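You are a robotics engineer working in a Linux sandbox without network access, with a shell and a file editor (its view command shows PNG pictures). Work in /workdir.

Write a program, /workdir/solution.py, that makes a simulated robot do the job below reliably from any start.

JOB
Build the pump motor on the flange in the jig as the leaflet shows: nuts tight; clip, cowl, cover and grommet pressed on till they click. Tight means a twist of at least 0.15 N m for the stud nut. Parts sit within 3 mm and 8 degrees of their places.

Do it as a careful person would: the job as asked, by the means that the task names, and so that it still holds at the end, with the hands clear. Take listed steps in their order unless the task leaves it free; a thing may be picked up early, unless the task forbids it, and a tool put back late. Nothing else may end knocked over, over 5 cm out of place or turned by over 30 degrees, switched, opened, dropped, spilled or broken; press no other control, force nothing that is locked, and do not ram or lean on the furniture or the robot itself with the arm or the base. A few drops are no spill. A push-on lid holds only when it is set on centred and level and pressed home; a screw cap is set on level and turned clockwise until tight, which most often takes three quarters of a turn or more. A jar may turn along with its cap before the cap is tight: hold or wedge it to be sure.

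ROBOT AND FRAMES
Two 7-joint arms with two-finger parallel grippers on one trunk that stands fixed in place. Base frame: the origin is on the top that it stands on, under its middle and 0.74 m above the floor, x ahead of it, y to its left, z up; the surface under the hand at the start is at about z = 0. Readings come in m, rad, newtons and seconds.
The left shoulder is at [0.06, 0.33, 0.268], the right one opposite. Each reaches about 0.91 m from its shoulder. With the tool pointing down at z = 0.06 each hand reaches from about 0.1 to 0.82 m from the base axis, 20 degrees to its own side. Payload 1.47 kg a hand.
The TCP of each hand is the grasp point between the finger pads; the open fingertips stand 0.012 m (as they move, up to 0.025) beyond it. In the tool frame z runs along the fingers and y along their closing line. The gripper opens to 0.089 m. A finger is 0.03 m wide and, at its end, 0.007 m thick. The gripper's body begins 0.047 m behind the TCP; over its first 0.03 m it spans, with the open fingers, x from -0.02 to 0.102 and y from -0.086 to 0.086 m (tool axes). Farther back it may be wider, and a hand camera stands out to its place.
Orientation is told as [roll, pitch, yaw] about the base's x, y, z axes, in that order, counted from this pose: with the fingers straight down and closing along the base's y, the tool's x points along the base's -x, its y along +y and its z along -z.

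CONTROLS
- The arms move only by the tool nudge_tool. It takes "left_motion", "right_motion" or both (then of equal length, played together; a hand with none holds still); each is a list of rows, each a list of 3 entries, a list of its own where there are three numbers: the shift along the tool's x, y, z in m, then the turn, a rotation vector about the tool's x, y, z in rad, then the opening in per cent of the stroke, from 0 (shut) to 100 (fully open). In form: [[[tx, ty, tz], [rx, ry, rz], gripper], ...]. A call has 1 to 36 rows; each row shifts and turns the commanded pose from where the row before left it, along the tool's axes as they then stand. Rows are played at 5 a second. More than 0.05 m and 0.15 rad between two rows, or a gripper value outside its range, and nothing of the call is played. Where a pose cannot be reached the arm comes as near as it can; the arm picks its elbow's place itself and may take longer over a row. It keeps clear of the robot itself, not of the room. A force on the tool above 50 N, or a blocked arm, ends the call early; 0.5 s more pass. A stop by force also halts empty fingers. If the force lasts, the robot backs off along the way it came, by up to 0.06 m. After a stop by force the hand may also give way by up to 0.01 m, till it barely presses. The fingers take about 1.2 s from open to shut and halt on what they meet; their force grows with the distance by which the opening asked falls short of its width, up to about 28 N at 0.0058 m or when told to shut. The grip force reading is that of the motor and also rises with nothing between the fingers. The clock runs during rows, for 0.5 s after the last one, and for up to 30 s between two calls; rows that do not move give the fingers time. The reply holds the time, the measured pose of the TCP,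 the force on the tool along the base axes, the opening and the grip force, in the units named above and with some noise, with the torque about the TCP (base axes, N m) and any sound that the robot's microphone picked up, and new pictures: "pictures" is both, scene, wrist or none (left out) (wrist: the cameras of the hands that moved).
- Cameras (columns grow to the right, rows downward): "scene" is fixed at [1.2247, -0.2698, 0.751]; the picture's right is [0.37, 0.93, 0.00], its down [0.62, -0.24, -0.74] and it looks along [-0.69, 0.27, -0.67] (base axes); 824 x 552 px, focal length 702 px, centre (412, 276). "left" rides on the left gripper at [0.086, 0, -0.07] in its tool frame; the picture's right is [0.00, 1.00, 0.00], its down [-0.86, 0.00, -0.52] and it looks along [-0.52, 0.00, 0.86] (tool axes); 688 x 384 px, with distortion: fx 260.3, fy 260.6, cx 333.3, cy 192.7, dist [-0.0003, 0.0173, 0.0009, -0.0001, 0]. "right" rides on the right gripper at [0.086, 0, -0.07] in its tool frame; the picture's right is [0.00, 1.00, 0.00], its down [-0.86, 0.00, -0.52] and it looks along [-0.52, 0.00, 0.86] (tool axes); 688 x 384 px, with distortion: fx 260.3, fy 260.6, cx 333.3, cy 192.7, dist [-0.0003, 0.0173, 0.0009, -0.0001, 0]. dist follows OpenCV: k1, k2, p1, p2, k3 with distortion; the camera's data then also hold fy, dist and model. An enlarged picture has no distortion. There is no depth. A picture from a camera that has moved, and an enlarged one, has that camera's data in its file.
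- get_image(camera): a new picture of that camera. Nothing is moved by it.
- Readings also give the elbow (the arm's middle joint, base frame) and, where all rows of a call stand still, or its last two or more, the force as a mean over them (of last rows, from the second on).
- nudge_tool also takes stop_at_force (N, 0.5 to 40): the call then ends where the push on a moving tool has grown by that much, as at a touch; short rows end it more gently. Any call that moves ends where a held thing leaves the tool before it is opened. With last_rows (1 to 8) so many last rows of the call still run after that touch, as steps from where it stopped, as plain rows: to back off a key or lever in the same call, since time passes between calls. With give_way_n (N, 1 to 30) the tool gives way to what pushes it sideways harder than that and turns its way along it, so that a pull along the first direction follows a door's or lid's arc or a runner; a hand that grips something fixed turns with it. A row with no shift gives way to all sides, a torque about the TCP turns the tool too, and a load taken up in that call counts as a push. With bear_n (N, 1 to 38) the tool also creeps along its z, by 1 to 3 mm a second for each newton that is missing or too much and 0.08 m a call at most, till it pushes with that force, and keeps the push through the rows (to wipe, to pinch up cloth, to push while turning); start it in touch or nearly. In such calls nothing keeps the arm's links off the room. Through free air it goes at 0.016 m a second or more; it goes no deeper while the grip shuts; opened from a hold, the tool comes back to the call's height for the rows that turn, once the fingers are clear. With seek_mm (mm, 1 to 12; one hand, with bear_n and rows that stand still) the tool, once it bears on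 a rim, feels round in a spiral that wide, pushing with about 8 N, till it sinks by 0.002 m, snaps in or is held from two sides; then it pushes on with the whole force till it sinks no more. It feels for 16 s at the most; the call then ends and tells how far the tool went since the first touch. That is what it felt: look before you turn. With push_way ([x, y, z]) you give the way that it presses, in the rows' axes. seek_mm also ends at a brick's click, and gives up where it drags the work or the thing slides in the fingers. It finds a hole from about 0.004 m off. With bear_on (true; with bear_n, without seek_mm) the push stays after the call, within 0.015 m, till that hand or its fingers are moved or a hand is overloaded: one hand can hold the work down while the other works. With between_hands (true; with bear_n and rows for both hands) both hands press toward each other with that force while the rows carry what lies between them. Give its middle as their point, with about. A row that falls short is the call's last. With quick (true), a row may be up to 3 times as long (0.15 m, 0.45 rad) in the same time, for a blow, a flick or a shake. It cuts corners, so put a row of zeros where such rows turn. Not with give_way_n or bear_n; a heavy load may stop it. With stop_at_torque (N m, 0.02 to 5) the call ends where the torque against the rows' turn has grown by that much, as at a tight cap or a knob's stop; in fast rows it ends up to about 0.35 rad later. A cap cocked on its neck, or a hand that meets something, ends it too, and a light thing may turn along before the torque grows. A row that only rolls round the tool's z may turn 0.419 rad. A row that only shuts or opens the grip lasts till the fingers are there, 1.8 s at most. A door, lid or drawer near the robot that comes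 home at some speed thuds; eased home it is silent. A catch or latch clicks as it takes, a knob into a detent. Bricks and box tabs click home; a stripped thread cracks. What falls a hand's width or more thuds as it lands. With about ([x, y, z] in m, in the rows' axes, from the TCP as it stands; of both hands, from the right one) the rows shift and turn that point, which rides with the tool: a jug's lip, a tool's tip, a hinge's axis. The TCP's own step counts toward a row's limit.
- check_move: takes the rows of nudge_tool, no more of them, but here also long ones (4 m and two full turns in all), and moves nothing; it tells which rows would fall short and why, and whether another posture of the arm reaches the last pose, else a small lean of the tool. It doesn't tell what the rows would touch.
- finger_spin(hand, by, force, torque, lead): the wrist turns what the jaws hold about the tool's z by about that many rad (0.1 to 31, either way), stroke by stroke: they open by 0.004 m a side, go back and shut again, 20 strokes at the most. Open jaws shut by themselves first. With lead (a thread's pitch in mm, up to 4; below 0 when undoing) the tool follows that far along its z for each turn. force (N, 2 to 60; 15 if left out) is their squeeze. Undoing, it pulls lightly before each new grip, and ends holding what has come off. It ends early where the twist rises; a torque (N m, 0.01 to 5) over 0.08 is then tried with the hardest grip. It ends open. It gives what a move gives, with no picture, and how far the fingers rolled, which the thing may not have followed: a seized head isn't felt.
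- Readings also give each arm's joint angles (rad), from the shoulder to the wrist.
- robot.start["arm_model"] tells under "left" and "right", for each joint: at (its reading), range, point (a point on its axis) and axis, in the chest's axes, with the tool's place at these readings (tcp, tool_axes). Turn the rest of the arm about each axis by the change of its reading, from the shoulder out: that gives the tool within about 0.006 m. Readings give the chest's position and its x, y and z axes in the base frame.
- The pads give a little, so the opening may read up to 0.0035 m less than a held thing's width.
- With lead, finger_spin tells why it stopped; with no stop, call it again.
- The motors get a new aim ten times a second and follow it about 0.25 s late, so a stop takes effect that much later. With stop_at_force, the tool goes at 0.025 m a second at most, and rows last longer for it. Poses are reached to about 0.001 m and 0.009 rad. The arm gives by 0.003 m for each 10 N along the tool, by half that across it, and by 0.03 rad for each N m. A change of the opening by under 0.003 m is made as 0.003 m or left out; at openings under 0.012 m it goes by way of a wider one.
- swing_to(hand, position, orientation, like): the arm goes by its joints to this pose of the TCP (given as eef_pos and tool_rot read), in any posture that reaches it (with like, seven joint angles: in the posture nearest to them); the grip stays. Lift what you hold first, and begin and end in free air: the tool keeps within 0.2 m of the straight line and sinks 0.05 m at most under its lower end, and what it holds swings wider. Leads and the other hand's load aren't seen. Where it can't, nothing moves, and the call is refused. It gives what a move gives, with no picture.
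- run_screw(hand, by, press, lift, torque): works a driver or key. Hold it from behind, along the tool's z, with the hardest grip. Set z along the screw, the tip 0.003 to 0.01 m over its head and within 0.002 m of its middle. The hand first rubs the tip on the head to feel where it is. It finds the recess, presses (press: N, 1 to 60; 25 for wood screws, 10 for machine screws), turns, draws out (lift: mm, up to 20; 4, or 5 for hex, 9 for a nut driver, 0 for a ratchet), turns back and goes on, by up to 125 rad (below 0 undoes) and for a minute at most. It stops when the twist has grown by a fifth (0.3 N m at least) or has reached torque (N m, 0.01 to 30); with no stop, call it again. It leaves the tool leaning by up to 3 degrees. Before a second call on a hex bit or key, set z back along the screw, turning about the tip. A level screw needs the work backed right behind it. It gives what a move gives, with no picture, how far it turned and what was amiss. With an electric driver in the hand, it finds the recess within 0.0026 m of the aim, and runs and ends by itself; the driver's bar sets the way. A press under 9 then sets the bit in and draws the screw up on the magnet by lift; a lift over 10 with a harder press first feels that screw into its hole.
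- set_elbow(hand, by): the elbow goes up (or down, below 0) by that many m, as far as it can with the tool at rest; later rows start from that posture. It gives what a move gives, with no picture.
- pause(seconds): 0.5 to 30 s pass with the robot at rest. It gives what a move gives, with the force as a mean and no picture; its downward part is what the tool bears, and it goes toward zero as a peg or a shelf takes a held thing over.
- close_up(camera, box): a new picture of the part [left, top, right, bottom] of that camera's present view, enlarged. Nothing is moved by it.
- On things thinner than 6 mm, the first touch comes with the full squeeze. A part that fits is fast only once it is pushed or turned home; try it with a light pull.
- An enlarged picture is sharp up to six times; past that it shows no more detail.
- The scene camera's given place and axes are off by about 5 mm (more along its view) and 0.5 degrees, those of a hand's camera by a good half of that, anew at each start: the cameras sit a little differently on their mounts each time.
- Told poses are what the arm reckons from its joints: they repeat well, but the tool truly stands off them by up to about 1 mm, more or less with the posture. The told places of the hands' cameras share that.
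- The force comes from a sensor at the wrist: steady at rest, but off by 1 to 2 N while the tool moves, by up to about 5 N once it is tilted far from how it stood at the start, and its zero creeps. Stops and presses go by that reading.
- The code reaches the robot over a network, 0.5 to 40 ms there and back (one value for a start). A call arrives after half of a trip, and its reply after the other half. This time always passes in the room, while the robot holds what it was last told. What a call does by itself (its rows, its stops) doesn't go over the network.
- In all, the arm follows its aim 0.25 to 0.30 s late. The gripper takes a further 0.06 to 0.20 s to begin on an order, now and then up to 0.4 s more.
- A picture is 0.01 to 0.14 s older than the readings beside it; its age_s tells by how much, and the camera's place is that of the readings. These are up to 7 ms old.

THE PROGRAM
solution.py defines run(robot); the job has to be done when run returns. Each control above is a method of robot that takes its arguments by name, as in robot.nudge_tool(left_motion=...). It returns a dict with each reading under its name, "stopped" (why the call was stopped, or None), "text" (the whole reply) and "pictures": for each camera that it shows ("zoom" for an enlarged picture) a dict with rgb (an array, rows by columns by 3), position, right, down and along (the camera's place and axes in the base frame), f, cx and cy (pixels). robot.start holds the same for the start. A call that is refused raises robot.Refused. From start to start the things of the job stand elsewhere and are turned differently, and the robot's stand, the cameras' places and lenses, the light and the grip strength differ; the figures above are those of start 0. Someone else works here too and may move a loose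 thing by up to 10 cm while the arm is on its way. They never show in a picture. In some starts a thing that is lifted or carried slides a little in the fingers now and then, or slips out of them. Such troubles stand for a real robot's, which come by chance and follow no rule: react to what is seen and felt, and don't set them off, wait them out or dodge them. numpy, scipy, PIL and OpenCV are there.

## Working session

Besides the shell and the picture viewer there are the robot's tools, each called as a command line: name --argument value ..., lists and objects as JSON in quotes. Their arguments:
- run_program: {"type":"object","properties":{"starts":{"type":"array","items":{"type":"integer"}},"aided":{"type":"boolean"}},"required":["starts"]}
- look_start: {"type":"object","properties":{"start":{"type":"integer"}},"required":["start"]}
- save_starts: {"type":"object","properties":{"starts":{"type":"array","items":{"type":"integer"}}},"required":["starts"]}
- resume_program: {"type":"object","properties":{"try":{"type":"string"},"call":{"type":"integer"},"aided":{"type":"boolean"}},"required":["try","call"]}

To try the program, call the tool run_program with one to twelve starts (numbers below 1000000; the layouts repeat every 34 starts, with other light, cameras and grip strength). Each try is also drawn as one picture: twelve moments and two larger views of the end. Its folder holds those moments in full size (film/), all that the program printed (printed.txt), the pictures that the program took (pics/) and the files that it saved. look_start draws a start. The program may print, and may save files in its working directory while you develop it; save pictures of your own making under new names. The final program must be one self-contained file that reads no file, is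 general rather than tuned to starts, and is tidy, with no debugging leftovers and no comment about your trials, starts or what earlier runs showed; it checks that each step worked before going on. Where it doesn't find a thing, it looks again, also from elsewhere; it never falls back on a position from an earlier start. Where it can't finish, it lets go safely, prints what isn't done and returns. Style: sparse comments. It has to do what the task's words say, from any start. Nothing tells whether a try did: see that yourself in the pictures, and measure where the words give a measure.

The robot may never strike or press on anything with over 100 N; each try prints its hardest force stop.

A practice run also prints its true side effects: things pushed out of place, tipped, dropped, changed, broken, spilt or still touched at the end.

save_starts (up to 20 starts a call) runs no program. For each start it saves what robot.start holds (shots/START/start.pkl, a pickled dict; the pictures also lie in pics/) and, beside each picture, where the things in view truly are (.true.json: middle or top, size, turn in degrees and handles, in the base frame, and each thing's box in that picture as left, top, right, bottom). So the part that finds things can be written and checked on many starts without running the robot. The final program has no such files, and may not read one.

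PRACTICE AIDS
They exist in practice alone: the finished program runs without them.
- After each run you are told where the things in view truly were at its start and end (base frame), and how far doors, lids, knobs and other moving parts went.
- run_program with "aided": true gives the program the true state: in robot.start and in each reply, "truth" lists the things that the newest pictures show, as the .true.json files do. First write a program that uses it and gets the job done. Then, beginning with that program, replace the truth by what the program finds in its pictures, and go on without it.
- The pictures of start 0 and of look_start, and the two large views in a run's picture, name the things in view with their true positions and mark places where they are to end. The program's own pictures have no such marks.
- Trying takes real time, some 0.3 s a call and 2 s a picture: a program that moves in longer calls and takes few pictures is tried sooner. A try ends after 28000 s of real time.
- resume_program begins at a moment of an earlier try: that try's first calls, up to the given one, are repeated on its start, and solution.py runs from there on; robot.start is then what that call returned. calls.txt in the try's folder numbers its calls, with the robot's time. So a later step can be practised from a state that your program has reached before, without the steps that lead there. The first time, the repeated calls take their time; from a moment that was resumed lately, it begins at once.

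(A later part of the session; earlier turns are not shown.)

```bash
cd /workdir && cat src/50_hand.py src/60_cell.py
```

```text
# ---------------------------------------------------------------- moving a hand

STROKE = 0.0888


class Trouble(Exception):
    """A step did not work."""


class Lost(Trouble):
    """The part is no longer in the hand."""


def gap(balls, things):
    """For each set of balls, its least distance from the things, up to 0.05 m."""
    least = np.full(len(balls), 0.05)
    for thing in things:
        near = norm(balls[..., :3] - thing.middle) - balls[..., 3] < thing.size + 0.05
        if near.any():
            np.minimum.at(least, np.nonzero(near)[0], thing.distance(balls[near][:, :3]) - balls[near][:, 3])
    return least


def apart(balls, others):
    return (norm(balls[..., :, None, :3] - others[..., None, :, :3]) - balls[..., :, None, 3] - others[..., None, :, 3]).min((-1, -2))


def placed(balls, poses):
    centres = balls[:, :3] @ poses[:, :3, :3].transpose(0, 2, 1) + poses[:, None, :3, 3]
    return np.concatenate([centres, np.broadcast_to(balls[:, 3:], (*centres.shape[:2], 1))], -1)


def hull_balls(thing):
    """A few balls that hold a thing, in its own frame."""
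    radius, height = thing.shape.radius, thing.shape.height
    if radius < 0.02:
        return grid((0,), (0,), np.linspace(0.8 * radius, height, int(height / radius) + 2), (radius,))
    around = np.arange(12) * np.pi / 6
    ring = np.c_[np.cos(around), np.sin(around)] * (radius - 0.006)
    return np.array([(*xy, z, 0.008) for xy in [*ring, *ring[::2] / 2] for z in (0.006, height - 0.006)])


def line(start, goal, step=0.04):
    swing = turn_vector(start[:3, :3].T @ goal[:3, :3])
    way = goal[:3, 3] - start[:3, 3]
    count = int(np.ceil(max(norm(way) / step, norm(swing) / 0.14, 1)))
    return [frame(start[:3, 3] + way * share, start[:3, :3] @ turn(swing * share)) for share in np.arange(1, count + 1) / count]


class Hand:
    def __init__(self, cell, side):
        self.cell, self.robot, self.side = cell, cell.robot, side
        self.arm = Arm(self.robot.start, side)
        picture = self.robot.start["pictures"][side]
        self.mount, self.camera = Mount(picture), inverse(self.pose) @ picture_pose(picture)
        self.aim, self.asked, self.tare = self.pose, STROKE, np.zeros(6)
        self.held = self.hold = self.width = self.supposed = None
        self.calibrated = False

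    def reading(self, name):
        return np.array(self.cell.readings[f"{self.side}_{name}"])

    @property
    def pose(self):
        return frame(self.reading("eef_pos"), Rotation.from_euler("xyz", self.reading("tool_rot")).as_matrix() @ DOWN)

    @property
    def joints(self):
        return self.reading("joint angles")

    @property
    def opening(self):
        return float(self.reading("opening"))

    @property
    def load(self):
        """Force and torque on the tool, counted from those at the last touch's beginning."""
        return np.r_[self.reading("ft_force"), self.reading("wrist_torque")] - self.tare

    @property
    def other(self):
        return next(hand for hand in self.cell.hands if hand is not self)

    def balls(self):
        joints = self.joints if self.supposed is None else self.supposed
        return np.vstack([self.arm.bulk(joints)[0], placed(rough_balls(self.opening), self.arm.poses(joints))[0]])

    def heed(self, reply):
        self.cell.readings = reply
        log(self, reply)  # DEV
        self.cell.heard += reply["text"].lower().count("click")
        if self.held:
            if self.opening < max(self.width - 0.004, self.asked + 0.0005) or "left the tool" in (reply["stopped"] or ""):
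                part, self.held, self.aim = self.held, None, self.pose
                self.cell.forget(part, fallen=True)
                raise Lost(f"the {part.name} slipped out of the {self.side} hand")
            self.held.pose = self.pose @ self.hold
        return reply["stopped"]

    def play(self, poses, opening=None, **options):
        """Goes through the poses; tells why it stopped, if it did."""
        self.asked = self.asked if opening is None else float(np.clip(opening, 0, STROKE))
        for first in range(0, len(poses), 36):
            rows = []
            for pose in poses[first:first + 36]:
                step, self.aim = inverse(self.aim) @ pose, pose
                rows.append([step[:3, 3].tolist(), turn_vector(step[:3, :3]).tolist(), 100 * self.asked / STROKE])
            stopped = self.heed(self.robot.nudge_tool(**{f"{self.side}_motion": rows}, **options))
            if stopped:
                self.aim = self.pose
                return stopped
        return None

    def move(self, pose, step=0.04, opening=None, **options):
        """A straight move from free air, counted from where the hand truly is."""
        if norm(self.aim[:3, 3] - self.pose[:3, 3]) > 0.0006:
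            self.aim = self.pose
        return self.play(line(self.aim, pose, step), opening, **options)

    def rise(self, by, step=0.03, opening=None):
        return self.play(line(self.aim, shifted(self.aim, by * UP), step), opening)

    def grip(self, opening):
        self.play([self.aim], opening)

    def touch(self, pose, force, step=0.002):
        """Moves towards the pose till it meets something; tells whether it did."""
        self.tare = self.tare + self.load
        return bool(self.play(line(self.aim, pose, step), stop_at_force=force))

    def press(self, force, floor, steady=False):
        """Pushes down ever harder, giving way to all sides, till it bears the force, has sunk to the floor or hears a click."""
        give, place, heard, stalled = self.arm.give(self.joints), self.pose[:3, 3], self.cell.heard, 0
        for _ in range(40):
            push, twist = self.load[:3], self.load[5]
            stalled += push[2] > force - 1.5
            easy = steady or norm(push[:2]) < 1 + 0.1 * force and abs(twist) < 0.04
            if stalled > (1 if easy else 3) or self.pose[2, 3] < floor or self.cell.heard > heard:
                break
            way = give @ (push - min(max(push[2], 0) + 7, force) * UP) + 0.6 * steady * (place - self.pose[:3, 3]) * (1, 1, 0)
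            way[2] = max(way[2], floor - self.pose[2, 3] - 0.004)
            self.play([frame(self.aim[:3, 3] + way, turn(np.clip(0.08 * twist, -0.02, 0.02) * UP) @ self.aim[:3, :3])])

    def ease(self):
        """Takes the push off."""
        self.play(line(self.aim, frame(self.pose[:3, 3], self.aim[:3, :3]), 0.008))

    def spin(self, by, torque, lead):
        stopped = self.heed(self.robot.finger_spin(hand=self.side, by=by, force=15, torque=torque, lead=lead))
        self.aim, self.asked = self.pose, self.opening
        return stopped or ""

    def look(self, point=None, radius=None):
        return self.cell.look(self, point, radius)

    def gaps(self, joints, opening=None, fingers=True):
        """For each posture, how near the arm, the gripper and its load come to things, the robot and the clutter."""
        arm, links = self.arm.bulk(joints), self.arm.links
        tool = rough_balls(max(self.opening, self.asked) if opening is None else opening)
        if not fingers:
            tool = tool[tool[:, 2] < -0.075]
        elif self.held:
            tool = np.vstack([tool, placed(hull_balls(self.held), self.hold[None])[0]])
        tool = placed(tool, self.arm.poses(joints))
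        moving = np.concatenate([arm[:, links > 2], tool], 1)
        things = [thing for thing in self.cell.everything() if thing is not self.held]
        return np.c_[gap(tool, things), gap(arm[:, links > 2], things), gap(arm[:, links == 2], things) + 0.015,
                     apart(moving, self.other.balls()), apart(tool, arm[:, links < 3]),
                     (moving[..., 2] - moving[..., 3]).min(1) + 0.01 - self.cell.clutter * fingers]

    def room(self, joints, opening=None, fingers=True):
        behind = ~self.cell.before_wall(self.arm.poses(joints)[:, :3, 3])
        return self.gaps(joints, opening, fingers).min(1) - behind

    def passable(self, start, goal, ends):
        """Whether the straight way between two postures is free; near the ends it may be as tight as they are."""
        path = np.linspace(start, goal, int(np.abs(goal - start).max() / 0.025) + 3)
        slopes = np.array([0.06, 0.02, 0.02, 0.03, 0.03, 0.06])
        needed = np.min([gaps - 0.003 + np.outer(np.abs(path - end)[:, :6].max(1), slopes) for end, gaps in ends], 0)
        return all((self.gaps(path[::every]) > np.minimum(needed[::every], 0.022)).all() for every in (8, 1))

    def raised(self, joints, by):
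        for inward in (0, 0.4, 0.9):
            pose = self.arm.poses(joints)[0]
            way = UP - inward * unit((pose[:3, 3] - self.arm.shoulder) * (1, 1, 0))
            found, good = self.arm.solve(shifted(pose, by * way)[None], joints)
            if good[0] and np.abs(found[0] - joints).max() < 1.2:
                return found[0]
        return joints

    def route(self, goal):
        """Postures by which the goal is reached without touching anything."""
        start = self.joints
        ends = [(end, self.gaps(end)[0]) for end in (start, goal)]
        if self.passable(start, goal, ends):
            return [goal]
        leaving, arriving = ([end] + [over for over in (self.raised(end, by) for by in (0.05, 0.11, 0.18, 0.27))
                                      if over is not end and self.passable(end, over, ends)] for end in (start, goal))
        for i, j in sorted(np.ndindex(len(leaving), len(arriving)), key=sum)[1:]:
            if self.passable(leaving[i], arriving[j], ends):
                return [leaving[i]][:i] + [arriving[j]][:j] + [goal]
        chance = np.random.default_rng(0)
        for attempt in range(400):
            first, last = leaving[chance.integers(len(leaving))], arriving[chance.integers(len(arriving))]
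            via = first + (last - first) * chance.random(7) + chance.normal(0, 0.2 + attempt / 800, 7) * (1, 1, 1, 1, 0.4, 0.6, 1)
            via[1] -= 0.5 * chance.random()
            upright = not self.held or self.arm.poses(via)[0, 2, 2] < -0.6
            if upright and self.arm.slack(via) > 0.1 and self.passable(first, via, ends) and self.passable(via, last, ends):
                return [step for step in (first, via, last) if step is not start and step is not goal] + [goal]
        raise Trouble(f"the {self.side} arm finds no free way")

    def swing(self, goal, splits=3):
        start = self.joints
        path = self.arm.poses(np.linspace(start, goal, 9))[:, :3, 3]
        bow = norm(path - np.linspace(path[0], path[-1], 9)).max()
        if bow < 0.12 or not splits:
            pose = self.arm.poses(goal)[0]
            angles = Rotation.from_matrix(pose[:3, :3] @ DOWN).as_euler("xyz")
            try:
                self.aim = pose  # DEV
                stopped = self.heed(self.robot.swing_to(hand=self.side, position=pose[:3, 3].tolist(),
                                                        orientation=angles.tolist(), like=goal.tolist()))
            except self.robot.Refused as refusal:
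                self.aim = self.pose; _n[0] += 1; say("refused", refusal)  # DEV
                if not splits:
                    raise Trouble(f"the {self.side} arm cannot swing there: {refusal}")
            else:
                self.aim = self.pose if stopped else pose
                if stopped:
                    raise Trouble(f"the {self.side} arm was stopped: {stopped}")
                return
        self.swing((start + goal) / 2, splits - 1)
        self.swing(goal, splits - 1)

    def travel(self, goal):
        for joints in self.route(goal):
            self.swing(joints)

    def postures(self, poses):
        """For each pose a posture with a level elbow, or else with a swivelled one, and whether there is any."""
        poses = np.array(poses)
        joints, good = self.arm.solve(poses, self.arm.guess(poses, 0.0))
        for swivel in (0.5, -0.5):
            again = ~good & (np.abs(joints[:, 6]) > 2.9)
            if again.any():
                joints[again], good[again] = self.arm.solve(poses[again], self.arm.guess(poses[again], swivel))
        return joints, good
# ---------------------------------------------------------------- the bench and what is on it

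def tool_pose(place, yaw, tilt=0.0):
    """Fingers down, the camera towards yaw; a tilt leans the fingers that way."""
    return frame(place, turn((0, 0, yaw + np.pi)) @ DOWN @ turn((0, tilt, 0)))


def heading(way):
    return np.arctan2(way[1], way[0])


class Cell:
    def __init__(self, robot):
        self.robot, self.readings, self.heard = robot, robot.start, 0
        self.scene = Mount(robot.start["pictures"]["scene"])
        self.hands = [Hand(self, side) for side in ("left", "right")]
        self.mast, self.furniture, self.jig, self.active = mast(), [], None, None
        self.loose, self.built, self.fallen = [], [], set()

    def everything(self):
        return [*self.mast, *self.furniture, *self.standing()]

    @property
    def clutter(self):
        """The height of the tallest loose thing, seen or not: the hands travel above it."""
        used = [thing.name for thing in [self.jig, *self.built, *(hand.held for hand in self.hands)] if thing]
        return max(shape.height for name, shape in SHAPES.items() if used.count(name) < COUNTS[name])

    def forget(self, thing, fallen=False):
        self.loose = [other for other in self.loose if other is not thing]
        if fallen:
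            self.fallen.add(thing.name)

    def ready(self):
        return [hand for hand in self.hands if hand.calibrated]

    def standing(self):
        held = [hand.held for hand in self.hands]
        return [thing for thing in [self.jig, *self.built, *self.loose] if thing and thing not in held]

    def look(self, hand=None, point=None, radius=None):
        """A picture by the hand's camera, or by the scene camera: all of it, or so far round a point."""
        start = self.robot.start["pictures"][hand.side if hand else "scene"]
        mount = hand.mount if hand else self.scene
        whole = View(start, mount)
        if hand:
            whole.told = hand.pose @ hand.camera
        centre, half = whole.size / 2, whole.size / 2
        if point is not None:
            way = unit(point - whole.eye) @ whole.pose[:3, :3]
            half = half * np.clip(radius * whole.scale(point) / max(way[2], 0.5) / half[1], 1 / 6, 1)
            centre = np.clip(whole.pixels(point), half, whole.size - half)
        box = [int(round(x)) for x in (*(centre - half), *(centre + half))]
        view = View(self.robot.close_up(camera=hand.side if hand else "scene", box=box)["pictures"]["zoom"], mount)
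        view.screens = list(self.mast)
        view.balls = np.vstack([each.balls() for each in self.hands if each is not hand])
        if hand:
            view.screens.append(Thing("gripper", hand.pose, gripper_shape(hand.opening)))
            view.balls = np.vstack([view.balls, hand.arm.bulk(hand.joints)[0, hand.arm.links < 2]])
        keep(self, view, hand)  # DEV
        return view

    def look_at(self, hand, thing, margin=0.006):
        return self.look(hand, thing.middle, thing.size + margin)

    def masked(self, view, but=None):
        others = [thing for thing in self.standing() if thing is not but]
        return view.robot | view.covered(others, 1) | view.covered(self.furniture[:2], 4)

    # ------------------------------------------------------------ getting to know the place

    def first_look(self):
        views = [self.look(hand) for hand in (None, *self.hands)]
        found = [item for view in views for item in spot(view, "jig", view.robot, np.array([0.45, 0, 0.5]))]
        score, self.jig = max(found, key=lambda item: item[0], default=(0, None))
        if score < 0.62:
            raise Trouble("the jig is not to be seen")
        self.map_furniture(views)
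        return views

    def map_furniture(self, views):
        sheet, _ = find_leaflet(views, self.jig)
        self.furniture = [*leaflet(sheet), find_wall(views, sheet)]
        say("leaflet", sheet[:2, 3], np.degrees(yaw_of(sheet)), "wall", (inverse(sheet) @ self.furniture[2].pose)[1, 3])  # DEV

    def before_wall(self, points):
        return carry(inverse(self.furniture[2].pose), points)[..., 1] < 0

    def parking(self, hand, away_from=None):
        """Postures that keep the arm far from the work, the best first."""
        work = np.array([self.jig.place, self.jig.place if away_from is None else away_from])
        column = np.array([(*place[:2], z, 0.0) for place in work for z in (0.15, 0.3, 0.45)])
        poses = [tool_pose(hand.arm.shoulder * (1, 1, 0) + (reach * np.cos(a), reach * np.sin(a), 0.37), a + roll)
                 for a in np.arange(-2.8, 2.81, 0.2) for reach in (0.24, 0.32) for roll in (1.57, -1.57)]
        joints, good = hand.postures(poses)
        joints = np.vstack([hand.joints, joints[good]])
        tool = placed(rough_balls(STROKE), hand.arm.poses(joints))
        balls = np.concatenate([hand.arm.bulk(joints)[:, hand.arm.links > 2], tool], 1)
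        merit = np.minimum(apart(balls, column), 0.3) + 4 * np.minimum(hand.room(joints, STROKE), 0.03)
        merit -= 0.015 * np.abs(joints - hand.joints).max(1) + 0.02 * (np.arange(len(joints)) > 0)
        return joints[np.argsort(-merit)[:6]]

    def activate(self, hand, place=None):
        """Gives this hand the room: the other is folded away."""
        self.active, other = hand, hand.other
        for joints in self.parking(other, place):
            try:
                if not np.array_equal(joints, other.joints):
                    other.travel(joints)
                return
            except Trouble:
                continue

    @contextmanager
    def other_parked(self, hand, place):
        """For planning: takes the other arm as folded away."""
        hand.other.supposed = self.parking(hand.other, place)[0]
        try:
            yield
        finally:
            hand.other.supposed = None

    def visit(self, hand, poses):
        """Goes to each pose that the hand can get to."""
        joints, good = hand.postures(poses)
        joints = joints[good & (hand.room(joints) > 0.012)]
        order = np.argsort(joints[:, 6]) if len(joints) else []
        for goal in joints[order[::-1] if hand.joints[6] > 0 else order]:
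            try:
                hand.travel(goal)
            except Trouble:
                continue
            yield

    def calibrate(self, hand):
        """Finds the jig and the camera's true seat from views on all sides."""
        self.activate(hand)
        outward = heading(self.jig.place - hand.arm.shoulder)
        poses = [tool_pose(self.jig.place, outward + roll) @ frame(offset)
                 for roll, offset in ((0.6, (0, 0.04, -0.175)), (1.9, (-0.02, -0.04, -0.175)), (3.14, (0, 0, -0.23)),
                                      (-1.9, (0.02, 0.04, -0.175)), (-0.6, (0, -0.04, -0.175)))]
        close, wide = [], []
        for _ in self.visit(hand, poses):
            close.append(self.look(hand, self.jig.place + 0.05 * UP, 0.08))
            wide.append(self.look(hand))
        if len(close) < 3:
            raise Trouble(f"the {hand.side} hand cannot get round the jig")
        hand.mount.learn_bench(np.vstack([view.rgb for view in wide]))
        if not hand.other.calibrated:
            self.jig = max((settle(view, self.jig, view.robot, 0.025) for view in wide), key=lambda item: item[0])[1]
        for search in (0.008, 0.002):
            support = fit(self.jig, close, freedom(5, 0.05, 0.01, 3), search, self.loose, freedom(3, 3, 0.4, 0.4))
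            if not hand.other.calibrated:
                turned = [Thing("jig", self.jig.pose @ level(yaw=i * np.pi / 2)) for i in range(4)]
                self.jig = max(turned, key=lambda jig: fit(jig, close, freedom(1, 0.05, 0.01, 0.5), 0, self.loose))
        say("calibrated", hand.side, len(close), support, self.jig.place / MM, np.degrees(yaw_of(self.jig.pose)), hand.mount.pose[:3, 3] / MM, turn_vector(hand.mount.pose[:3, :3]) / MM)  # DEV
        if support < 0.45:
            raise Trouble("the jig cannot be measured")
        hand.calibrated = True
        return wide

    # ------------------------------------------------------------ finding the parts

    def missing(self):
        known = [thing.name for thing in [self.jig, *self.built, *self.loose]]
        return [name for name in SHAPES if known.count(name) < COUNTS[name]]

    def confirm(self, hand, thing, reach):
        """Looks closely at a thing, corrects its pose and tells how sure it is to be there."""
        view = self.look_at(hand, thing, reach + 0.004)
        masked, screens = self.masked(view, thing), [other for other in self.standing() if other is not thing]
        trials = [Thing(thing.name, thing.pose), Thing(thing.name, likeness(view, thing, masked, reach)[1])]
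        scores = [fit(trial, [view], freedom(5, 0.4, 0.01, 5 if thing.name in PERIODS else 0.01), search, screens)
                  * likeness(view, trial, masked, 0)[0] for trial, search in zip(trials, (reach, 0.003))]
        best = int(np.argmax(scores))
        note("confirm", view, trials[best], scores[best], screens)  # DEV
        say("  confirm", thing.name, np.round(scores, 2), trials[best].place / MM, "moved", (trials[best].place - thing.place) / MM)  # DEV
        if scores[best] > SURE:
            thing.pose = trials[best].pose
        return scores[best]

    def scan(self, hand, view=None):
        """Adds the missing things that this camera sees from where it is."""
        view = view or self.look(hand)
        masked, area = self.masked(view), np.r_[self.jig.place[:2], 0.68]
        found = [item for name in self.missing() for item in spot(view, name, masked, area, COUNTS[name] + 3)]
        for score, thing in sorted(found, key=lambda item: -item[0]):
            free = all(other.distance(thing.middle[None])[0] > 0.004 for other in self.standing())
            if score > 0.45 and free and self.before_wall(thing.place) and thing.name in self.missing():
                say("  try", thing.name, round(score, 2))  # DEV
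                if self.confirm(hand, thing, 0.006) > SURE:
                    self.loose.append(thing)

    def survey(self, wanted=None):
        """Looks from one place after another till the wanted things are found."""
        def done():
            return not set(self.missing()) & set(wanted or SHAPES)

        hands = sorted(self.ready(), key=lambda hand: norm(hand.pose[:3, 3] - self.jig.place))
        self.scan(self.active)
        for radius in (0.0, 0.22, 0.38):
            for hand in hands[:1] if radius == 0 else hands:
                if not done():
                    self.activate(hand)
                    turns = np.arange(0.5, 2 * np.pi, np.pi / (2 if radius == 0 else 4)) + heading(self.jig.place - hand.arm.shoulder)
                    poses = [tool_pose(self.jig.place + (radius * np.cos(a), radius * np.sin(a), 0.3 - radius / 5), a + np.pi * (radius < 0.3))
                             for a in turns]
                    for _ in self.visit(hand, poses):
                        self.scan(hand)
                        if done():
                            break
                    else:
                        self.scan(None)
        return done()


SURE = 0.33
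```

```bash
cd /workdir && cat src/70_grips.py src/90_run.py
```

```text
# ---------------------------------------------------------------- choosing grips

ALL_ROUND = np.arange(24) * np.pi / 12
ACROSS_X, ACROSS_Y = np.array([0.5, 1.5]) * np.pi, np.array([0, 1]) * np.pi
RELEASE = 0.0045


@dataclass
class Grip:
    """The part's width there, the fingertips' height over its foot, their place along its y and the opening asked, in mm."""
    width: float
    tip: float
    sides: tuple = tuple(ALL_ROUND)
    y: float = 0
    merit: float = 0
    shut: float = 0


GRIPS = {
    "bearing": [Grip(26, 3)],
    "stator": [Grip(45, 14, [np.pi / 2], -52, 6), Grip(45, 16, [-np.pi / 2], -50, 3), Grip(62, 49.5, ACROSS_Y, merit=-1),
               Grip(62, 16, np.radians([50, 130, -50, -130]), merit=-3)],
    "rotor": [Grip(9.6, 104)],
    "spacer": [Grip(18, 2)],
    "shield": [Grip(54.4, 12.8)],
    "nut": [Grip(22.2, 9)],
    "seal": [Grip(20, 2, shut=16.5)],
    "fan": [Grip(48.5, 1.8)],
    "clip": [Grip(18, 3)],
    "cowl": [Grip(60, 20)],
    "capacitor": [Grip(20.5, 24)],
    "connector": [Grip(14, 22, ACROSS_X), Grip(20, 20, ACROSS_Y)],
    "cover": [Grip(51.2, 5, ACROSS_X), Grip(33, 5, ACROSS_Y)],
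    "grommet": [Grip(18, 6.5)],
}


def hold_pose(width, tip, yaw, tilt):
    """The tool's pose in a part's frame, with the pads' lowest point at the height tip."""
    axes = tool_pose((0, 0, 0), yaw, tilt)[:3, :3]
    corner, touch = (axes @ (-0.011 * share, 0, fingertip(width) - 0.005) for share in (np.sign(tilt), np.clip(tilt / 0.45, -1, 1)))
    return frame((-touch[0], -touch[1], tip + 0.005 - corner[2]), axes)


def clearance(poses, opening, things, rise=0.0):
    """How near the gripper comes to the things at each pose and on the way up from it."""
    lifts = np.linspace(0, rise, int(np.ceil(rise / 0.02)) + 1)
    poses = np.array([shifted(pose, lift * UP) for pose in poses for lift in lifts])
    return gap(placed(gripper_balls(opening), poses), things).reshape(-1, len(lifts)).min(1)


def in_sight(hand, poses, point, things):
    eyes = (np.array(poses) @ hand.camera)[:, :3, 3]
    sight = eyes[:, None] + (point - eyes)[:, None] * np.linspace(0.3, 0.95, 16)[:, None]
    return gap(np.concatenate([sight, 0 * sight[..., :1]], -1), things) > 0.003


@dataclass
class Reach:
    """A way for a hand to get at a part, or to put one down."""
    hand: Hand
    hold: np.ndarray
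    grip: Grip
    opening: float
    pose: np.ndarray
    rise: float
    joints: np.ndarray
    merit: float


def best(options):
    return max(options, key=lambda option: option.merit, default=None)


def approaches(hand, poses, opening, rises):
    """For each pose the least of its rises from which the arm can come down, the posture there and its ease."""
    poses, rises = np.array(poses), np.broadcast_to(rises, (len(poses), np.shape(rises)[-1]))
    low, good = hand.postures(poses)
    good[good] = hand.room(low[good], opening, fingers=False) > 0.004
    chosen, joints = np.full(len(poses), np.nan), low.copy()
    for rise in rises.T:
        left = np.nonzero(good & np.isnan(chosen))[0]
        if len(left):
            high, reached = hand.arm.solve(np.array([shifted(poses[i], rise[i] * UP) for i in left]), low[left])
            fine = reached & (np.abs(high - low[left]).max(1) < 1) & (hand.room(high, opening) > 0.012)
            chosen[left[fine]], joints[left[fine]] = rise[left[fine]], high[fine]
    return chosen, joints, np.minimum(np.minimum(hand.arm.slack(low), hand.arm.slack(joints)), 0.4)


def lowest(poses, opening):
    """The height of the gripper's lowest point at each pose."""
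    balls = placed(gripper_balls(opening), np.array(poses))
    return (balls[..., 2] - balls[..., 3]).min(1)


def pick_options(cell, hand, part, grip, holds):
    """Those of the holds with which the hand can take the part where it is."""
    others, width = [thing for thing in cell.everything() if thing is not part], grip.width * MM
    poses = np.array([part.pose @ hold for hold in holds])
    untried, options = clearance(poses, width + 0.001, [part]) > -0.0002, []
    for spare in (0.012, 0.006):
        least = max(cell.clutter, part.top) + 0.02 - lowest(poses, width + spare)
        rises, joints, ease = approaches(hand, poses, width + spare, least[:, None] + (0, 0.03, 0.07, 0.12))
        for i in np.nonzero(untried & np.isfinite(rises))[0]:
            free = clearance(poses[[i]], width + spare, others, rises[i])[0]
            if free > 0.002 and clearance(poses[[i]], width + spare, [part], rises[i])[0] > 0.0015:
                seen = in_sight(hand, [shifted(poses[i], 0.03 * UP)], part.middle, others)[0]
                merit = min(free, 0.012) / 0.006 + 2 * ease[i] + 3 * seen - 8 * (rises[i] - least[i]) + 100 * spare + grip.merit
                options.append(Reach(hand, holds[i], grip, width + spare, poses[i], rises[i], joints[i], merit))
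                untried[i] = False
    return options


def upright_holds(grip, tilt):
    return [level(y=grip.y * MM) @ hold_pose(grip.width * MM, grip.tip * MM, side, tilt) for side in grip.sides]


def free_spots(cell, hand, part):
    """Places on the bench with room all round and within easy reach, the best first."""
    spots = grid(np.arange(0.2, 0.66, 0.025), np.arange(-0.325, 0.33, 0.025), (0,))
    spots = spots[cell.before_wall(spots)]
    free = np.min([thing.distance(spots + 0.01 * UP) for thing in cell.everything() if thing is not part], 0) - part.shape.radius
    stretch = np.abs(norm((spots - hand.arm.shoulder)[:, :2]) - 0.45)
    merit = np.minimum(free, 0.07) / 0.015 - norm((spots - part.place)[:, :2]) / 0.15 - (stretch / 0.12) ** 2
    chosen = []
    for spot in spots[free > 0.02][np.argsort(-merit[free > 0.02])]:
        if len(chosen) < 8 and all(norm(spot - other) > 0.06 for other in chosen):
            chosen.append(spot)
    return chosen


def rest_option(cell, hand, part, grip, hold, resting):
    """A way to set the part, held so, down on a free spot; resting is its pose over that spot."""
    others, opening = [thing for thing in cell.everything() if thing is not part], grip.width * MM + 0.012
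    for spot in free_spots(cell, hand, part):
        poses = np.array([level(*spot, yaw) @ resting @ hold for yaw in ALL_ROUND[::2]])
        rises, joints, ease = approaches(hand, poses, opening, cell.clutter + np.array([0.02, 0.05, 0.1]))
        options = []
        for i in np.nonzero(np.isfinite(rises))[0]:
            free = clearance(poses[[i]], opening, others, rises[i])[0]
            if free > 0.006:
                merit = min(free, 0.03) / 0.015 + 4 * ease[i] - 0.5 * np.abs(joints[i] - hand.joints).max()
                options.append(Reach(hand, hold, grip, opening, poses[i], rises[i], joints[i], merit))
        if options:
            return best(options)
    return None
def save_state(cell, index):  # DEV
    _pickle.dump(dict(index=index, n=_n[0], jig=cell.jig.pose, furniture=(cell.furniture[1].pose, cell.furniture[2].pose), loose=[(t.name, t.pose) for t in cell.loose], built=[(t.name, t.pose) for t in cell.built], scene=vars(cell.scene), hands=[(vars(h.mount), h.camera, h.asked, h.aim) for h in cell.hands], active=cell.active.side, start={k: v for k, v in cell.robot.start.items()}), open("state%02d.pkl" % index, "wb")); say("STATE", index, "call", _n[0])  # DEV
def load_state(robot):  # DEV
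    d = _pickle.load(open("/workdir/dev/resume.pkl", "rb")); now = robot.start; robot.start = d["start"]; cell = Cell(robot); cell.readings = now; _n[0] = 0  # DEV
    cell.jig = Thing("jig", d["jig"]); cell.furniture = [*leaflet(d["furniture"][0]), Thing("wall", d["furniture"][1], Shape().box((-1500, 1500), (-8, 45), (0, 520)))]  # DEV
    cell.loose, cell.built = ([Thing(*t) for t in d[k]] for k in ("loose", "built")); vars(cell.scene).update(d["scene"]); _n[0] = d["n"]  # DEV
    for h, (m, h.camera, h.asked, h.aim) in zip(cell.hands, d["hands"]): vars(h.mount).update(m); h.calibrated = True; cell.active = h if h.side == d["active"] else cell.active  # DEV
    return cell, d["index"]  # DEV
def run(robot):
    first = 0
    if robot.start["time_s"] > 0:
        cell, first = load_state(robot)
    else:
        cell = Cell(robot)
        views = cell.first_look()
        hands = sorted(cell.hands, key=lambda hand: -norm(hand.arm.shoulder - cell.jig.place))
        for hand in hands:
            views += cell.calibrate(hand)
            cell.map_furniture(views)
        say("survey", cell.survey(), cell.missing(), loud=True)
    builder = Builder(cell)
    for index, step in list(enumerate(STEPS))[first:]:
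        save_state(cell, index)
        builder.do(step)
```

```bash
cd /workdir && cat src/80_job.py
```

```text
# ---------------------------------------------------------------- handling parts

TILTS = (0, 0.26, -0.26, 0.52, -0.5, 0.78, 0.95)


class Handler:
    """Takes parts up, keeps an eye on them and sets them down."""

    def __init__(self, cell):
        self.cell, self.taken = cell, None

    def take(self, reach, part):
        cell, hand, grip = self.cell, reach.hand, reach.grip
        cell.activate(hand, part.place)
        hand.grip(reach.opening)
        hand.travel(reach.joints)
        for over in (None, 0.008):
            if over:
                pose = part.pose @ reach.hold
                hand.move(shifted(pose, (part.top + over - lowest([pose], reach.opening)[0]) * UP))
            if cell.confirm(hand, part, 0.003 if over else 0.007) < SURE:
                cell.forget(part)
                raise Trouble(f"the {part.name} is not where it was")
        pose = part.pose @ reach.hold
        hand.move(shifted(pose, (hand.pose[2, 3] - pose[2, 3]) * UP))
        if hand.move(pose, stop_at_force=8):
            cell.forget(part)
            raise Trouble(f"something is in the way at the {part.name}")
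        hand.grip(grip.shut * MM)
        if not max(grip.width - 4, grip.shut + 0.5) < hand.opening / MM < grip.width + 2:
            hand.grip(reach.opening)
            cell.forget(part)
            raise Trouble(f"the fingers missed the {part.name}")
        hand.held, hand.hold, hand.width, self.taken = part, inverse(hand.pose) @ part.pose, hand.opening, reach
        self.regard(hand, lifted=False)
        hand.rise(0.012, 0.003)
        hand.rise(0.008)
        self.regard(hand)
        hand.rise(max(cell.clutter + 0.018 - part.place[2], 0.002), 0.015)

    def regard(self, hand, lifted=True):
        """Measures how the part sits in the hand, and objects if it has slid too far."""
        part, things = hand.held, self.cell.standing()
        view = self.cell.look_at(hand, part, 0.008)
        leeway = freedom(1, 1, 1.2, 1) if lifted else freedom(1, 0.1, 0.01, 2)
        pads = hand.pose @ frame((0, 0, fingertip(hand.width) - 0.004))
        slid = [shifted(part.pose, -slide * UP) for slide in (0.003, 0.006, 0.009, 0.012)]
        swung = [pads @ frame(axes=turn((0, angle, 0))) @ inverse(pads) @ part.pose for angle in np.outer((0.1, 0.2, 0.35, 0.5), (1, -1)).ravel()]
        support, pose = 0, part.pose
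        for trials in ([part.pose], slid, swung)[:1 + 2 * lifted]:
            for trial in [Thing(part.name, each) for each in trials if support < 0.62]:
                score = fit(trial, [view], leeway, 0.003, things)
                if score > support + 0.03:
                    support, pose = score, trial.pose
        before = part.pose  # DEV
        if support > 0.42:
            part.pose, hand.hold = pose, inverse(hand.pose) @ pose
        off = hand.hold @ self.taken.hold
        slide, swing = norm(carry(off, (0, 0, fingertip(hand.width))) - (0, 0, fingertip(hand.width))), lean_of(self.taken.hold @ hand.hold)
        note("held", view, part, support, things)  # DEV
        say("  held", part.name, round(support, 2), (part.place - before[:3, 3]) @ hand.pose[:3, :3] / MM, np.degrees(turn_vector(part.pose[:3, :3] @ before[:3, :3].T) @ hand.pose[:3, :3]), "slide", slide / MM, "swing", np.degrees(swing))  # DEV
        if support <= 0.42 or lifted and (slide > 0.004 or swing > 0.09):
            raise Trouble(f"the {part.name} has shifted in the fingers")

    def carry_to(self, reach):
        """Keeps the part low over the bench for as long as it can."""
        hand, goal = reach.hand, shifted(reach.pose, reach.rise * UP)
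        way = (hand.pose[:3, 3] - self.cell.jig.place) * (1, 1, 0)
        if goal[2, 3] > hand.pose[2, 3] + 0.04 and norm(way) > 0.22:
            stops = [frame((self.cell.jig.place + out * unit(way)) * (1, 1, 0) + hand.pose[2, 3] * UP, goal[:3, :3]) for out in (0.15, 0.18)]
            joints, good = hand.arm.solve(np.array(stops), reach.joints)
            for stop in joints[good & (hand.room(joints) > 0.015)][:1]:
                hand.travel(stop)
        hand.travel(reach.joints)

    def let_go(self, hand, opening):
        part, hand.held = hand.held, None
        hand.play([hand.aim] * 2, min(hand.width + 0.004, opening))
        if opening > hand.asked + 0.003:
            hand.grip(opening)
        hand.rise(max(part.top + 0.008 - lowest([hand.pose], opening)[0], 0.003), 0.012)

    def set_down(self, hand, resting=None):
        """Puts the held part on a free spot, and leaves it to be looked at again."""
        cell, part, taken = self.cell, hand.held, self.taken
        hold = inverse(hand.hold) if resting is not None else taken.hold
        resting = frame() if resting is None else resting
        reach = rest_option(cell, hand, part, taken.grip, hold, resting)
        if not reach:
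            raise Trouble(f"there is no room to put the {part.name} down")
        say("set down", part.name, reach.pose[:3, 3] / MM)  # DEV
        hand.travel(reach.joints)
        hand.move(shifted(reach.pose, 0.016 * UP), 0.02)
        if hand.touch(shifted(reach.pose, -0.001 * UP), 4):
            hand.press(6, reach.pose[2, 3] + 0.001)
            hand.ease()
        self.let_go(hand, reach.opening)
        part.pose = level(*part.place[:2], 0, yaw_of(part.pose))
        self.withdraw(hand)

    def withdraw(self, hand):
        """Rises straight up, clear of all that stands near."""
        near = [thing.top for thing in self.cell.standing() if thing is not hand.held and norm((thing.middle - hand.pose[:3, 3])[:2]) < thing.shape.radius + 0.03]
        bottom = min(lowest([hand.pose], hand.opening)[0], hand.held.place[2] if hand.held else 1)
        rise = max([self.cell.clutter, *near]) + 0.018 - bottom
        if rise > 0.002:
            hand.rise(rise, 0.015)

    def move_nearer(self, part):
        """Brings a part that no hand can take straight to the jig to where one can."""
        cell = self.cell
        for tilt in TILTS:
            for hand in cell.ready():
                with cell.other_parked(hand, part.place):
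                    options = [option for grip in GRIPS[part.name] for option in pick_options(cell, hand, part, grip, upright_holds(grip, tilt))]
                    reach = next((option for option in sorted(options, key=lambda option: -option.merit)[:4]
                                  if rest_option(cell, hand, part, option.grip, option.hold, frame())), None)
                if reach:
                    say("move nearer", part.name, hand.side, tilt, reach.grip.width, reach.grip.tip)  # DEV
                    self.take(reach, part)
                    return self.set_down(hand, frame())
        cell.forget(part)
        raise Trouble(f"no hand can get at the {part.name}")


# ---------------------------------------------------------------- the job

PITCH = 1.0
TIGHT = 0.25


@dataclass
class Step:
    """Heights are those of the part's foot over the bench, in mm."""
    name: str
    seat: float
    entry: float
    on: str = "jig"
    at: tuple = (0, 0)
    clicks: bool = False
    drop: int = 0
    span: float = 0
    push: float = 12


STEPS = [
    Step("bearing", 42, 46, drop=3),
    Step("stator", 42, 99.5, span=55, push=0),
    Step("rotor", 12.5, 102, "stator"),
    Step("bearing", 96, 145, "rotor", drop=5, span=12.5),
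    Step("spacer", 104, 145, "rotor", drop=2, span=12.5),
    Step("shield", 96, 145, span=20),
    *[Step("nut", 108, 123.5, at=at, push=0) for at in STUDS],
    Step("seal", 116, 145, "rotor", drop=1, span=12.5),
    Step("fan", 124, 145, "rotor", drop=1, span=12.5),
    Step("clip", 136, 145, "rotor", clicks=True),
    Step("cowl", 108, 148, clicks=True, span=36),
    Step("connector", 62, 90, "stator", (12, BOX_Y), drop=14),
    Step("capacitor", 62, 90, "stator", (-9.5, BOX_Y), drop=14),
    Step("cover", 80, 92, "stator", (0, BOX_Y), True),
    Step("grommet", 100, 110, "cover", (0, BOX_Y), True),
]


def turns_of(name):
    """The turns about its own axis that leave a part as it was."""
    return np.arange(0, 6.28, PERIODS[name]) if name in PERIODS else ALL_ROUND


class Builder(Handler):
    def seat(self, step, height=None):
        return self.cell.jig.pose @ level(*np.array([*step.at, step.seat if height is None else height]) * MM)

    def height(self, point):
        return (point[2] - self.cell.jig.place[2]) / MM

    def mate(self, step):
        return next(thing for thing in [*self.cell.built, self.cell.jig] if thing.name == step.on)

    # ------------------------------------------------------------ planning

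    def seat_options(self, hand, step, grip, holds, opening, drops):
        """Ways to come straight down to these poses in the frame of the seated part."""
        cell = self.cell
        things = [thing for thing in cell.everything() if thing is not hand.held]
        least = max(step.entry * MM, *(thing.top for thing in [cell.jig, *cell.built])) + 0.022 - step.seat * MM
        poses = [self.seat(step) @ hold for hold in holds]
        rises, joints, ease = approaches(hand, poses, opening, least + np.array([0, 0.015, 0.03]))
        options = []
        for i in np.nonzero(np.isfinite(rises))[0]:
            lifted = [shifted(poses[i], drop * MM * UP) for drop in range(drops + 1)]
            frees = clearance(lifted, opening, things)
            drop = np.argmax(frees > 0.0006)
            if frees[drop] > 0.0006:
                free = clearance([shifted(lifted[drop], 0.004 * UP)], opening, things, rises[i] - 0.004)[0]
                target = self.seat(step, min(step.entry, step.seat + 50) + 6)[:3, 3]
                seen = in_sight(hand, [shifted(poses[i], (step.entry - step.seat + 22) * MM * UP)], target, things)[0]
                merit = min(free, 0.006) / 0.002 + 4 * ease[i] + 2 * seen - 0.4 * drop
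                if free > 0.0006:
                    options.append(Reach(hand, holds[i], grip, opening, lifted[drop], rises[i] - drop * MM, joints[i], merit))
        return options

    def place_option(self, hand, step, grip, hold):
        holds = [level(yaw=yaw) @ hold for yaw in turns_of(step.name)]
        options = self.seat_options(hand, step, grip, holds, grip.width * MM + RELEASE, step.drop)
        for option in options:
            option.merit -= 0.2 * np.abs(option.joints - hand.joints).max()
        return best(options)

    def plan(self, step, part):
        """The best way to take the part that also lets the same hand put it in."""
        cell, period = self.cell, PERIODS.get(part.name, np.pi / 12)
        for tilt in TILTS[:4]:
            plans = []
            for hand in cell.ready():
                with cell.other_parked(hand, part.place):
                    for grip in [grip for grip in GRIPS[part.name] if grip.merit >= 0]:
                        places = {}
                        for option in pick_options(cell, hand, part, grip, upright_holds(grip, tilt)):
                            side = round(wrap(heading(option.hold[:2, 1]) + 0.01, period), 2)
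                            if side not in places:
                                places[side] = self.place_option(hand, step, grip, option.hold)
                            if places[side]:
                                option.merit += places[side].merit + 1.5 * (hand is cell.active) - 0.1 * np.abs(option.joints - hand.joints).max()
                                plans.append(option)
            if plans:
                return best(plans)
        return None

    # ------------------------------------------------------------ putting a part in

    def sight(self, hand, step):
        """Measures the work and the held part from the posture in which they are to meet."""
        cell, mate = self.cell, self.mate(step)
        things = [*cell.standing(), hand.held]
        view, jig = hand.look(cell.jig.place + 0.06 * UP, 0.075), Thing("jig", cell.jig.pose)
        support = fit(jig, [view], freedom(1, 0.7, 0.01, 0.3), 0.002, [thing for thing in things if thing is not cell.jig])
        note("jig", view, jig, support, things[1:])  # DEV
        say("  jig", support, (jig.place - cell.jig.place) / MM, np.degrees(yaw_of(jig.pose) - yaw_of(cell.jig.pose)))  # DEV
        if support > 0.5:
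            change = jig.pose @ inverse(cell.jig.pose)
            for thing in [cell.jig, *cell.built]:
                thing.pose = change @ thing.pose
        if mate is not cell.jig:
            trial, screens = Thing(mate.name, mate.pose), [thing for thing in things if thing is not mate]
            if mate.name == "rotor":
                view = hand.look(carry(mate.pose, (0, 0, 0.125)), 0.02)
            if (shown_edges(view, trial, screens)[0][:, 2] > mate.shape.height - 0.002).sum() > 14:
                support = fit(trial, [view], freedom(0.4, 0.2, 1 if mate.name == "rotor" else 0.05, 0.8), 0.003, screens)
                mate.pose = trial.pose if support > 0.45 else mate.pose
                note("mate", view, trial, support, screens)  # DEV
                say("  mate", mate.name, support, carry(inverse(cell.jig.pose) @ mate.pose, [(0, 0, 0), (0, 0, mate.shape.height)]).ravel() / MM, np.degrees(yaw_of(inverse(cell.jig.pose) @ mate.pose)))  # DEV
        self.regard(hand)

    def lower(self, hand, step, spin, release):
        """Feels for the way in and eases the part down; tells whether it is in."""
        part, mate = hand.held, self.mate(step)
        mouth = carry(mate.pose, (*np.array(step.at) * MM * (mate.name != "cover"), mate.shape.height))
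        off = (mouth - self.seat(step)[:3, 3]) * (1, 1, 0)
        inside, keyed = max(step.entry - 2.5, release + 1.2), part.name in PERIODS
        probe, twist, misses, catches = np.zeros(3), 0.0, 0, 0

        def tool(height):
            share = np.clip((height - 50) / (step.entry - 50), 0, 1) if mate.name == "rotor" else 1
            return shifted(self.seat(step, height), off * share + probe) @ level(yaw=twist) @ spin @ inverse(hand.hold)

        hand.move(tool(step.entry + 3), 0.01)
        while misses < 7:
            if hand.touch(tool(release), 5) and self.height(part.place) > release + 1:
                hand.press(step.push or 5, tool(release + 0.7)[2, 3])
                hand.ease()
            height = self.height(part.place)
            say("  lowered", carry(inverse(self.cell.jig.pose), part.place) / MM)  # DEV
            if height < inside:
                catches += 1
                if height < release + 4 or catches > 2 * keyed:
                    return True
                twist = yaw_of(inverse(self.seat(step) @ spin) @ part.pose) + 0.015 * (-1) ** catches
                hand.play(line(hand.aim, tool(height + 2), 0.002))
            else:
                misses += 1
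                hand.rise(0.004)
                self.regard(hand)
                probe = 0.0016 * (misses > 1) * np.array([np.cos(1.26 * misses), np.sin(1.26 * misses), 0])
                hand.move(tool(step.entry + 3), 0.01)
        return False

    def insert(self, hand, step):
        """Brings the held part onto its seat, or into the way to it, and tells where it was let go."""
        cell, part = self.cell, hand.held
        reach = self.place_option(hand, step, self.taken.grip, inverse(hand.hold))
        if not reach:
            raise Trouble(f"the {part.name} cannot be put in as it is held")
        spin = frame(axes=(reach.hold @ hand.hold)[:3, :3])
        release = self.height(carry(reach.pose, hand.hold[:3, 3]))
        say("insert", step.name, "release", release, "camera", np.degrees(heading((inverse(cell.jig.pose) @ reach.pose)[:2, 0])), "merit", reach.merit)  # DEV
        self.carry_to(reach)
        hand.move(self.seat(step, step.entry + 22) @ spin @ inverse(hand.hold), 0.02)
        self.sight(hand, step)
        try:
            if not self.lower(hand, step, spin, release):
                raise Trouble(f"the {part.name} does not go in")
        except Lost:
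            if self.height(part.place) > step.entry:
                raise
            hand.held = part
        cell.look_at(hand, part, 0.02)  # DEV
        self.let_go(hand, reach.opening)
        cell.forget(part)
        part.pose = self.seat(step, self.height(part.place)) @ spin
        return part

    # ------------------------------------------------------------ pressing and screwing

    def come_over(self, hand, step, opening, tip):
        """Stands the hand upright over the seat and tells its pose with the fingertips at that height on the seated part."""
        holds = [tool_pose((0, 0, tip + fingertip(opening)), yaw) for yaw in ALL_ROUND]
        options = self.seat_options(hand, step, None, holds, opening, 4)
        for option in options:
            option.merit -= 0.7 * np.abs(option.joints - hand.joints).max()
        reach = best(options)
        if not reach:
            raise Trouble(f"the hand cannot get over the {step.name}")
        if np.abs(reach.joints - hand.joints).max() > 0.01:
            self.withdraw(hand)
            hand.grip(opening)
            hand.travel(reach.joints)
        return self.seat(step) @ reach.hold

    def press_home(self, hand, step, part, heard):
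        """Presses the part down with the fingertips and feels how deep it sits."""
        cell = self.cell
        cell.built.append(part)
        self.withdraw(hand)
        cell.built.pop()
        home = self.come_over(hand, step, step.span * MM, part.shape.height)
        hand.move(shifted(home, (self.height(part.place) - step.seat + 5) * MM * UP), 0.02)
        if hand.touch(shifted(home, -0.012 * UP), 4):
            first = hand.pose[2, 3]  # DEV
            hand.press(44, home[2, 3] + (-0.012 if step.clicks and cell.heard == heard else 0.001), steady=True)
            hand.press(min(hand.load[2] + 8, 44), home[2, 3] - 0.012, steady=True)
            say("  pressed", step.name, (np.array([first, hand.pose[2, 3]]) - home[2, 3]) / MM + step.seat, "force", hand.load[2], "clicks", cell.heard - heard)  # DEV
        over = hand.pose[2, 3] - home[2, 3]
        hand.ease()
        part.pose = self.seat(step, step.seat + over / MM) @ level(yaw=yaw_of(inverse(cell.jig.pose) @ part.pose))
        hand.rise(0.025, 0.012)
        hand.grip(0.04)  # DEV
        trial = Thing(part.name, part.pose); view = cell.look_at(hand, trial); support = fit(trial, [view], freedom(0.5, 2, 0.3, 1), 0.004, cell.standing())  # DEV
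        note("seated", view, trial, support, cell.standing()); say("SEATED", step.name, support, carry(inverse(cell.jig.pose), trial.place) / MM, step.seat)  # DEV
        return abs(over) < 0.0018 and (cell.heard > heard or not step.clicks)

    def gauge(self, hand, step, part):
        """Sees how high a nut stands on its stud."""
        view = hand.look(self.seat(step, step.seat + 12)[:3, 3], 0.028)
        trials = [Thing("nut", self.seat(step, height)) for height in np.arange(step.seat - 1, step.entry, 2)]
        screens = [thing for thing in self.cell.standing() if thing is not part]
        scores = [fit(trial, [view], freedom(0.4, 2, 0.1, 0.01), 0, screens) for trial in trials]
        part.pose = trials[int(np.argmax(scores))].pose
        note("gauge", view, part, max(scores))  # DEV
        say("  gauge", max(scores), carry(inverse(self.cell.jig.pose), part.place) / MM)  # DEV
        if max(scores) < 0.5:
            raise Trouble("a nut is not on its stud")
        return self.height(part.place)

    def screw(self, hand, step, part, tight):
        """Runs a nut down to just above the shield, or till it is tight."""
        self.cell.built.remove(part)
        home = self.come_over(hand, step, 0.033, 0.009)
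        self.cell.built.append(part)
        hand.move(shifted(home, 0.024 * UP), 0.02)
        stopped = ""
        for _ in range(8):
            left = self.gauge(hand, step, part) - step.seat
            if "twist" in stopped and abs(left) < 2 or not tight and left < 0.9:
                return self.withdraw(hand)
            hand.move(frame(home[:3, 3] + max(left, 0) * MM * UP, tool_pose((0, 0, 0), heading(hand.pose[:2, 0]))[:3, :3]), stop_at_force=8)
            stopped = hand.spin(31 if tight else min(31, 2 * np.pi * (left - 0.4) / PITCH), TIGHT, PITCH)
            if hand.opening < 0.025:
                hand.grip(0.033)
        raise Trouble("a nut does not get tight")

    def fasten(self, hand, step, part):
        """The first nut waits for the one opposite, or it would lever the shield up."""
        self.cell.built.append(part)
        self.withdraw(hand)
        self.screw(hand, step, part, step.at != STUDS[0])
        if step.at == STUDS[1]:
            first = next(each for each in STEPS if each.at == STUDS[0])
            self.screw(hand, first, self.cell.built[-2], True)

    # ------------------------------------------------------------ one step of the leaflet

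    def attempt(self, step):
        cell, heard = self.cell, self.cell.heard
        if not any(part.name == step.name for part in cell.loose):
            cell.survey([step.name])
        parts = sorted((part for part in cell.loose if part.name == step.name), key=lambda part: norm(part.place - cell.jig.place))
        if not parts:
            raise Trouble(f"the {step.name} is nowhere to be seen")
        part, reach = next(((part, reach) for part in parts if (reach := self.plan(step, part))), (parts[0], None))
        if not reach:
            self.move_nearer(part)
            return False
        hand = reach.hand
        say("take", step.name, hand.side, "tilt", np.degrees(np.pi - lean_of(reach.pose)), reach.grip.width, reach.merit, reach.rise)  # DEV
        self.take(reach, part)
        self.insert(hand, step)
        if step.name == "nut":
            self.fasten(hand, step, part)
        else:
            home = self.press_home(hand, step, part, heard)
            if not home: say("NOT HOME", step.name, loud=True)  # DEV
            cell.built.append(part)
            self.withdraw(hand)
        return True

    def recover(self):
        hand = self.cell.active
        self.withdraw(hand)
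        if hand.held:
            self.set_down(hand)
        hand.grip(0.05)

    def do(self, step):
        trouble = None
        for _ in range(8):
            try:
                if trouble:
                    self.recover()
                    trouble = None
                if self.attempt(step):
                    return
            except Trouble as error:
                trouble = error
                say("TROUBLE", trouble, loud=True)  # DEV
        raise trouble or Trouble(f"the {step.name} cannot be brought to the jig")
```

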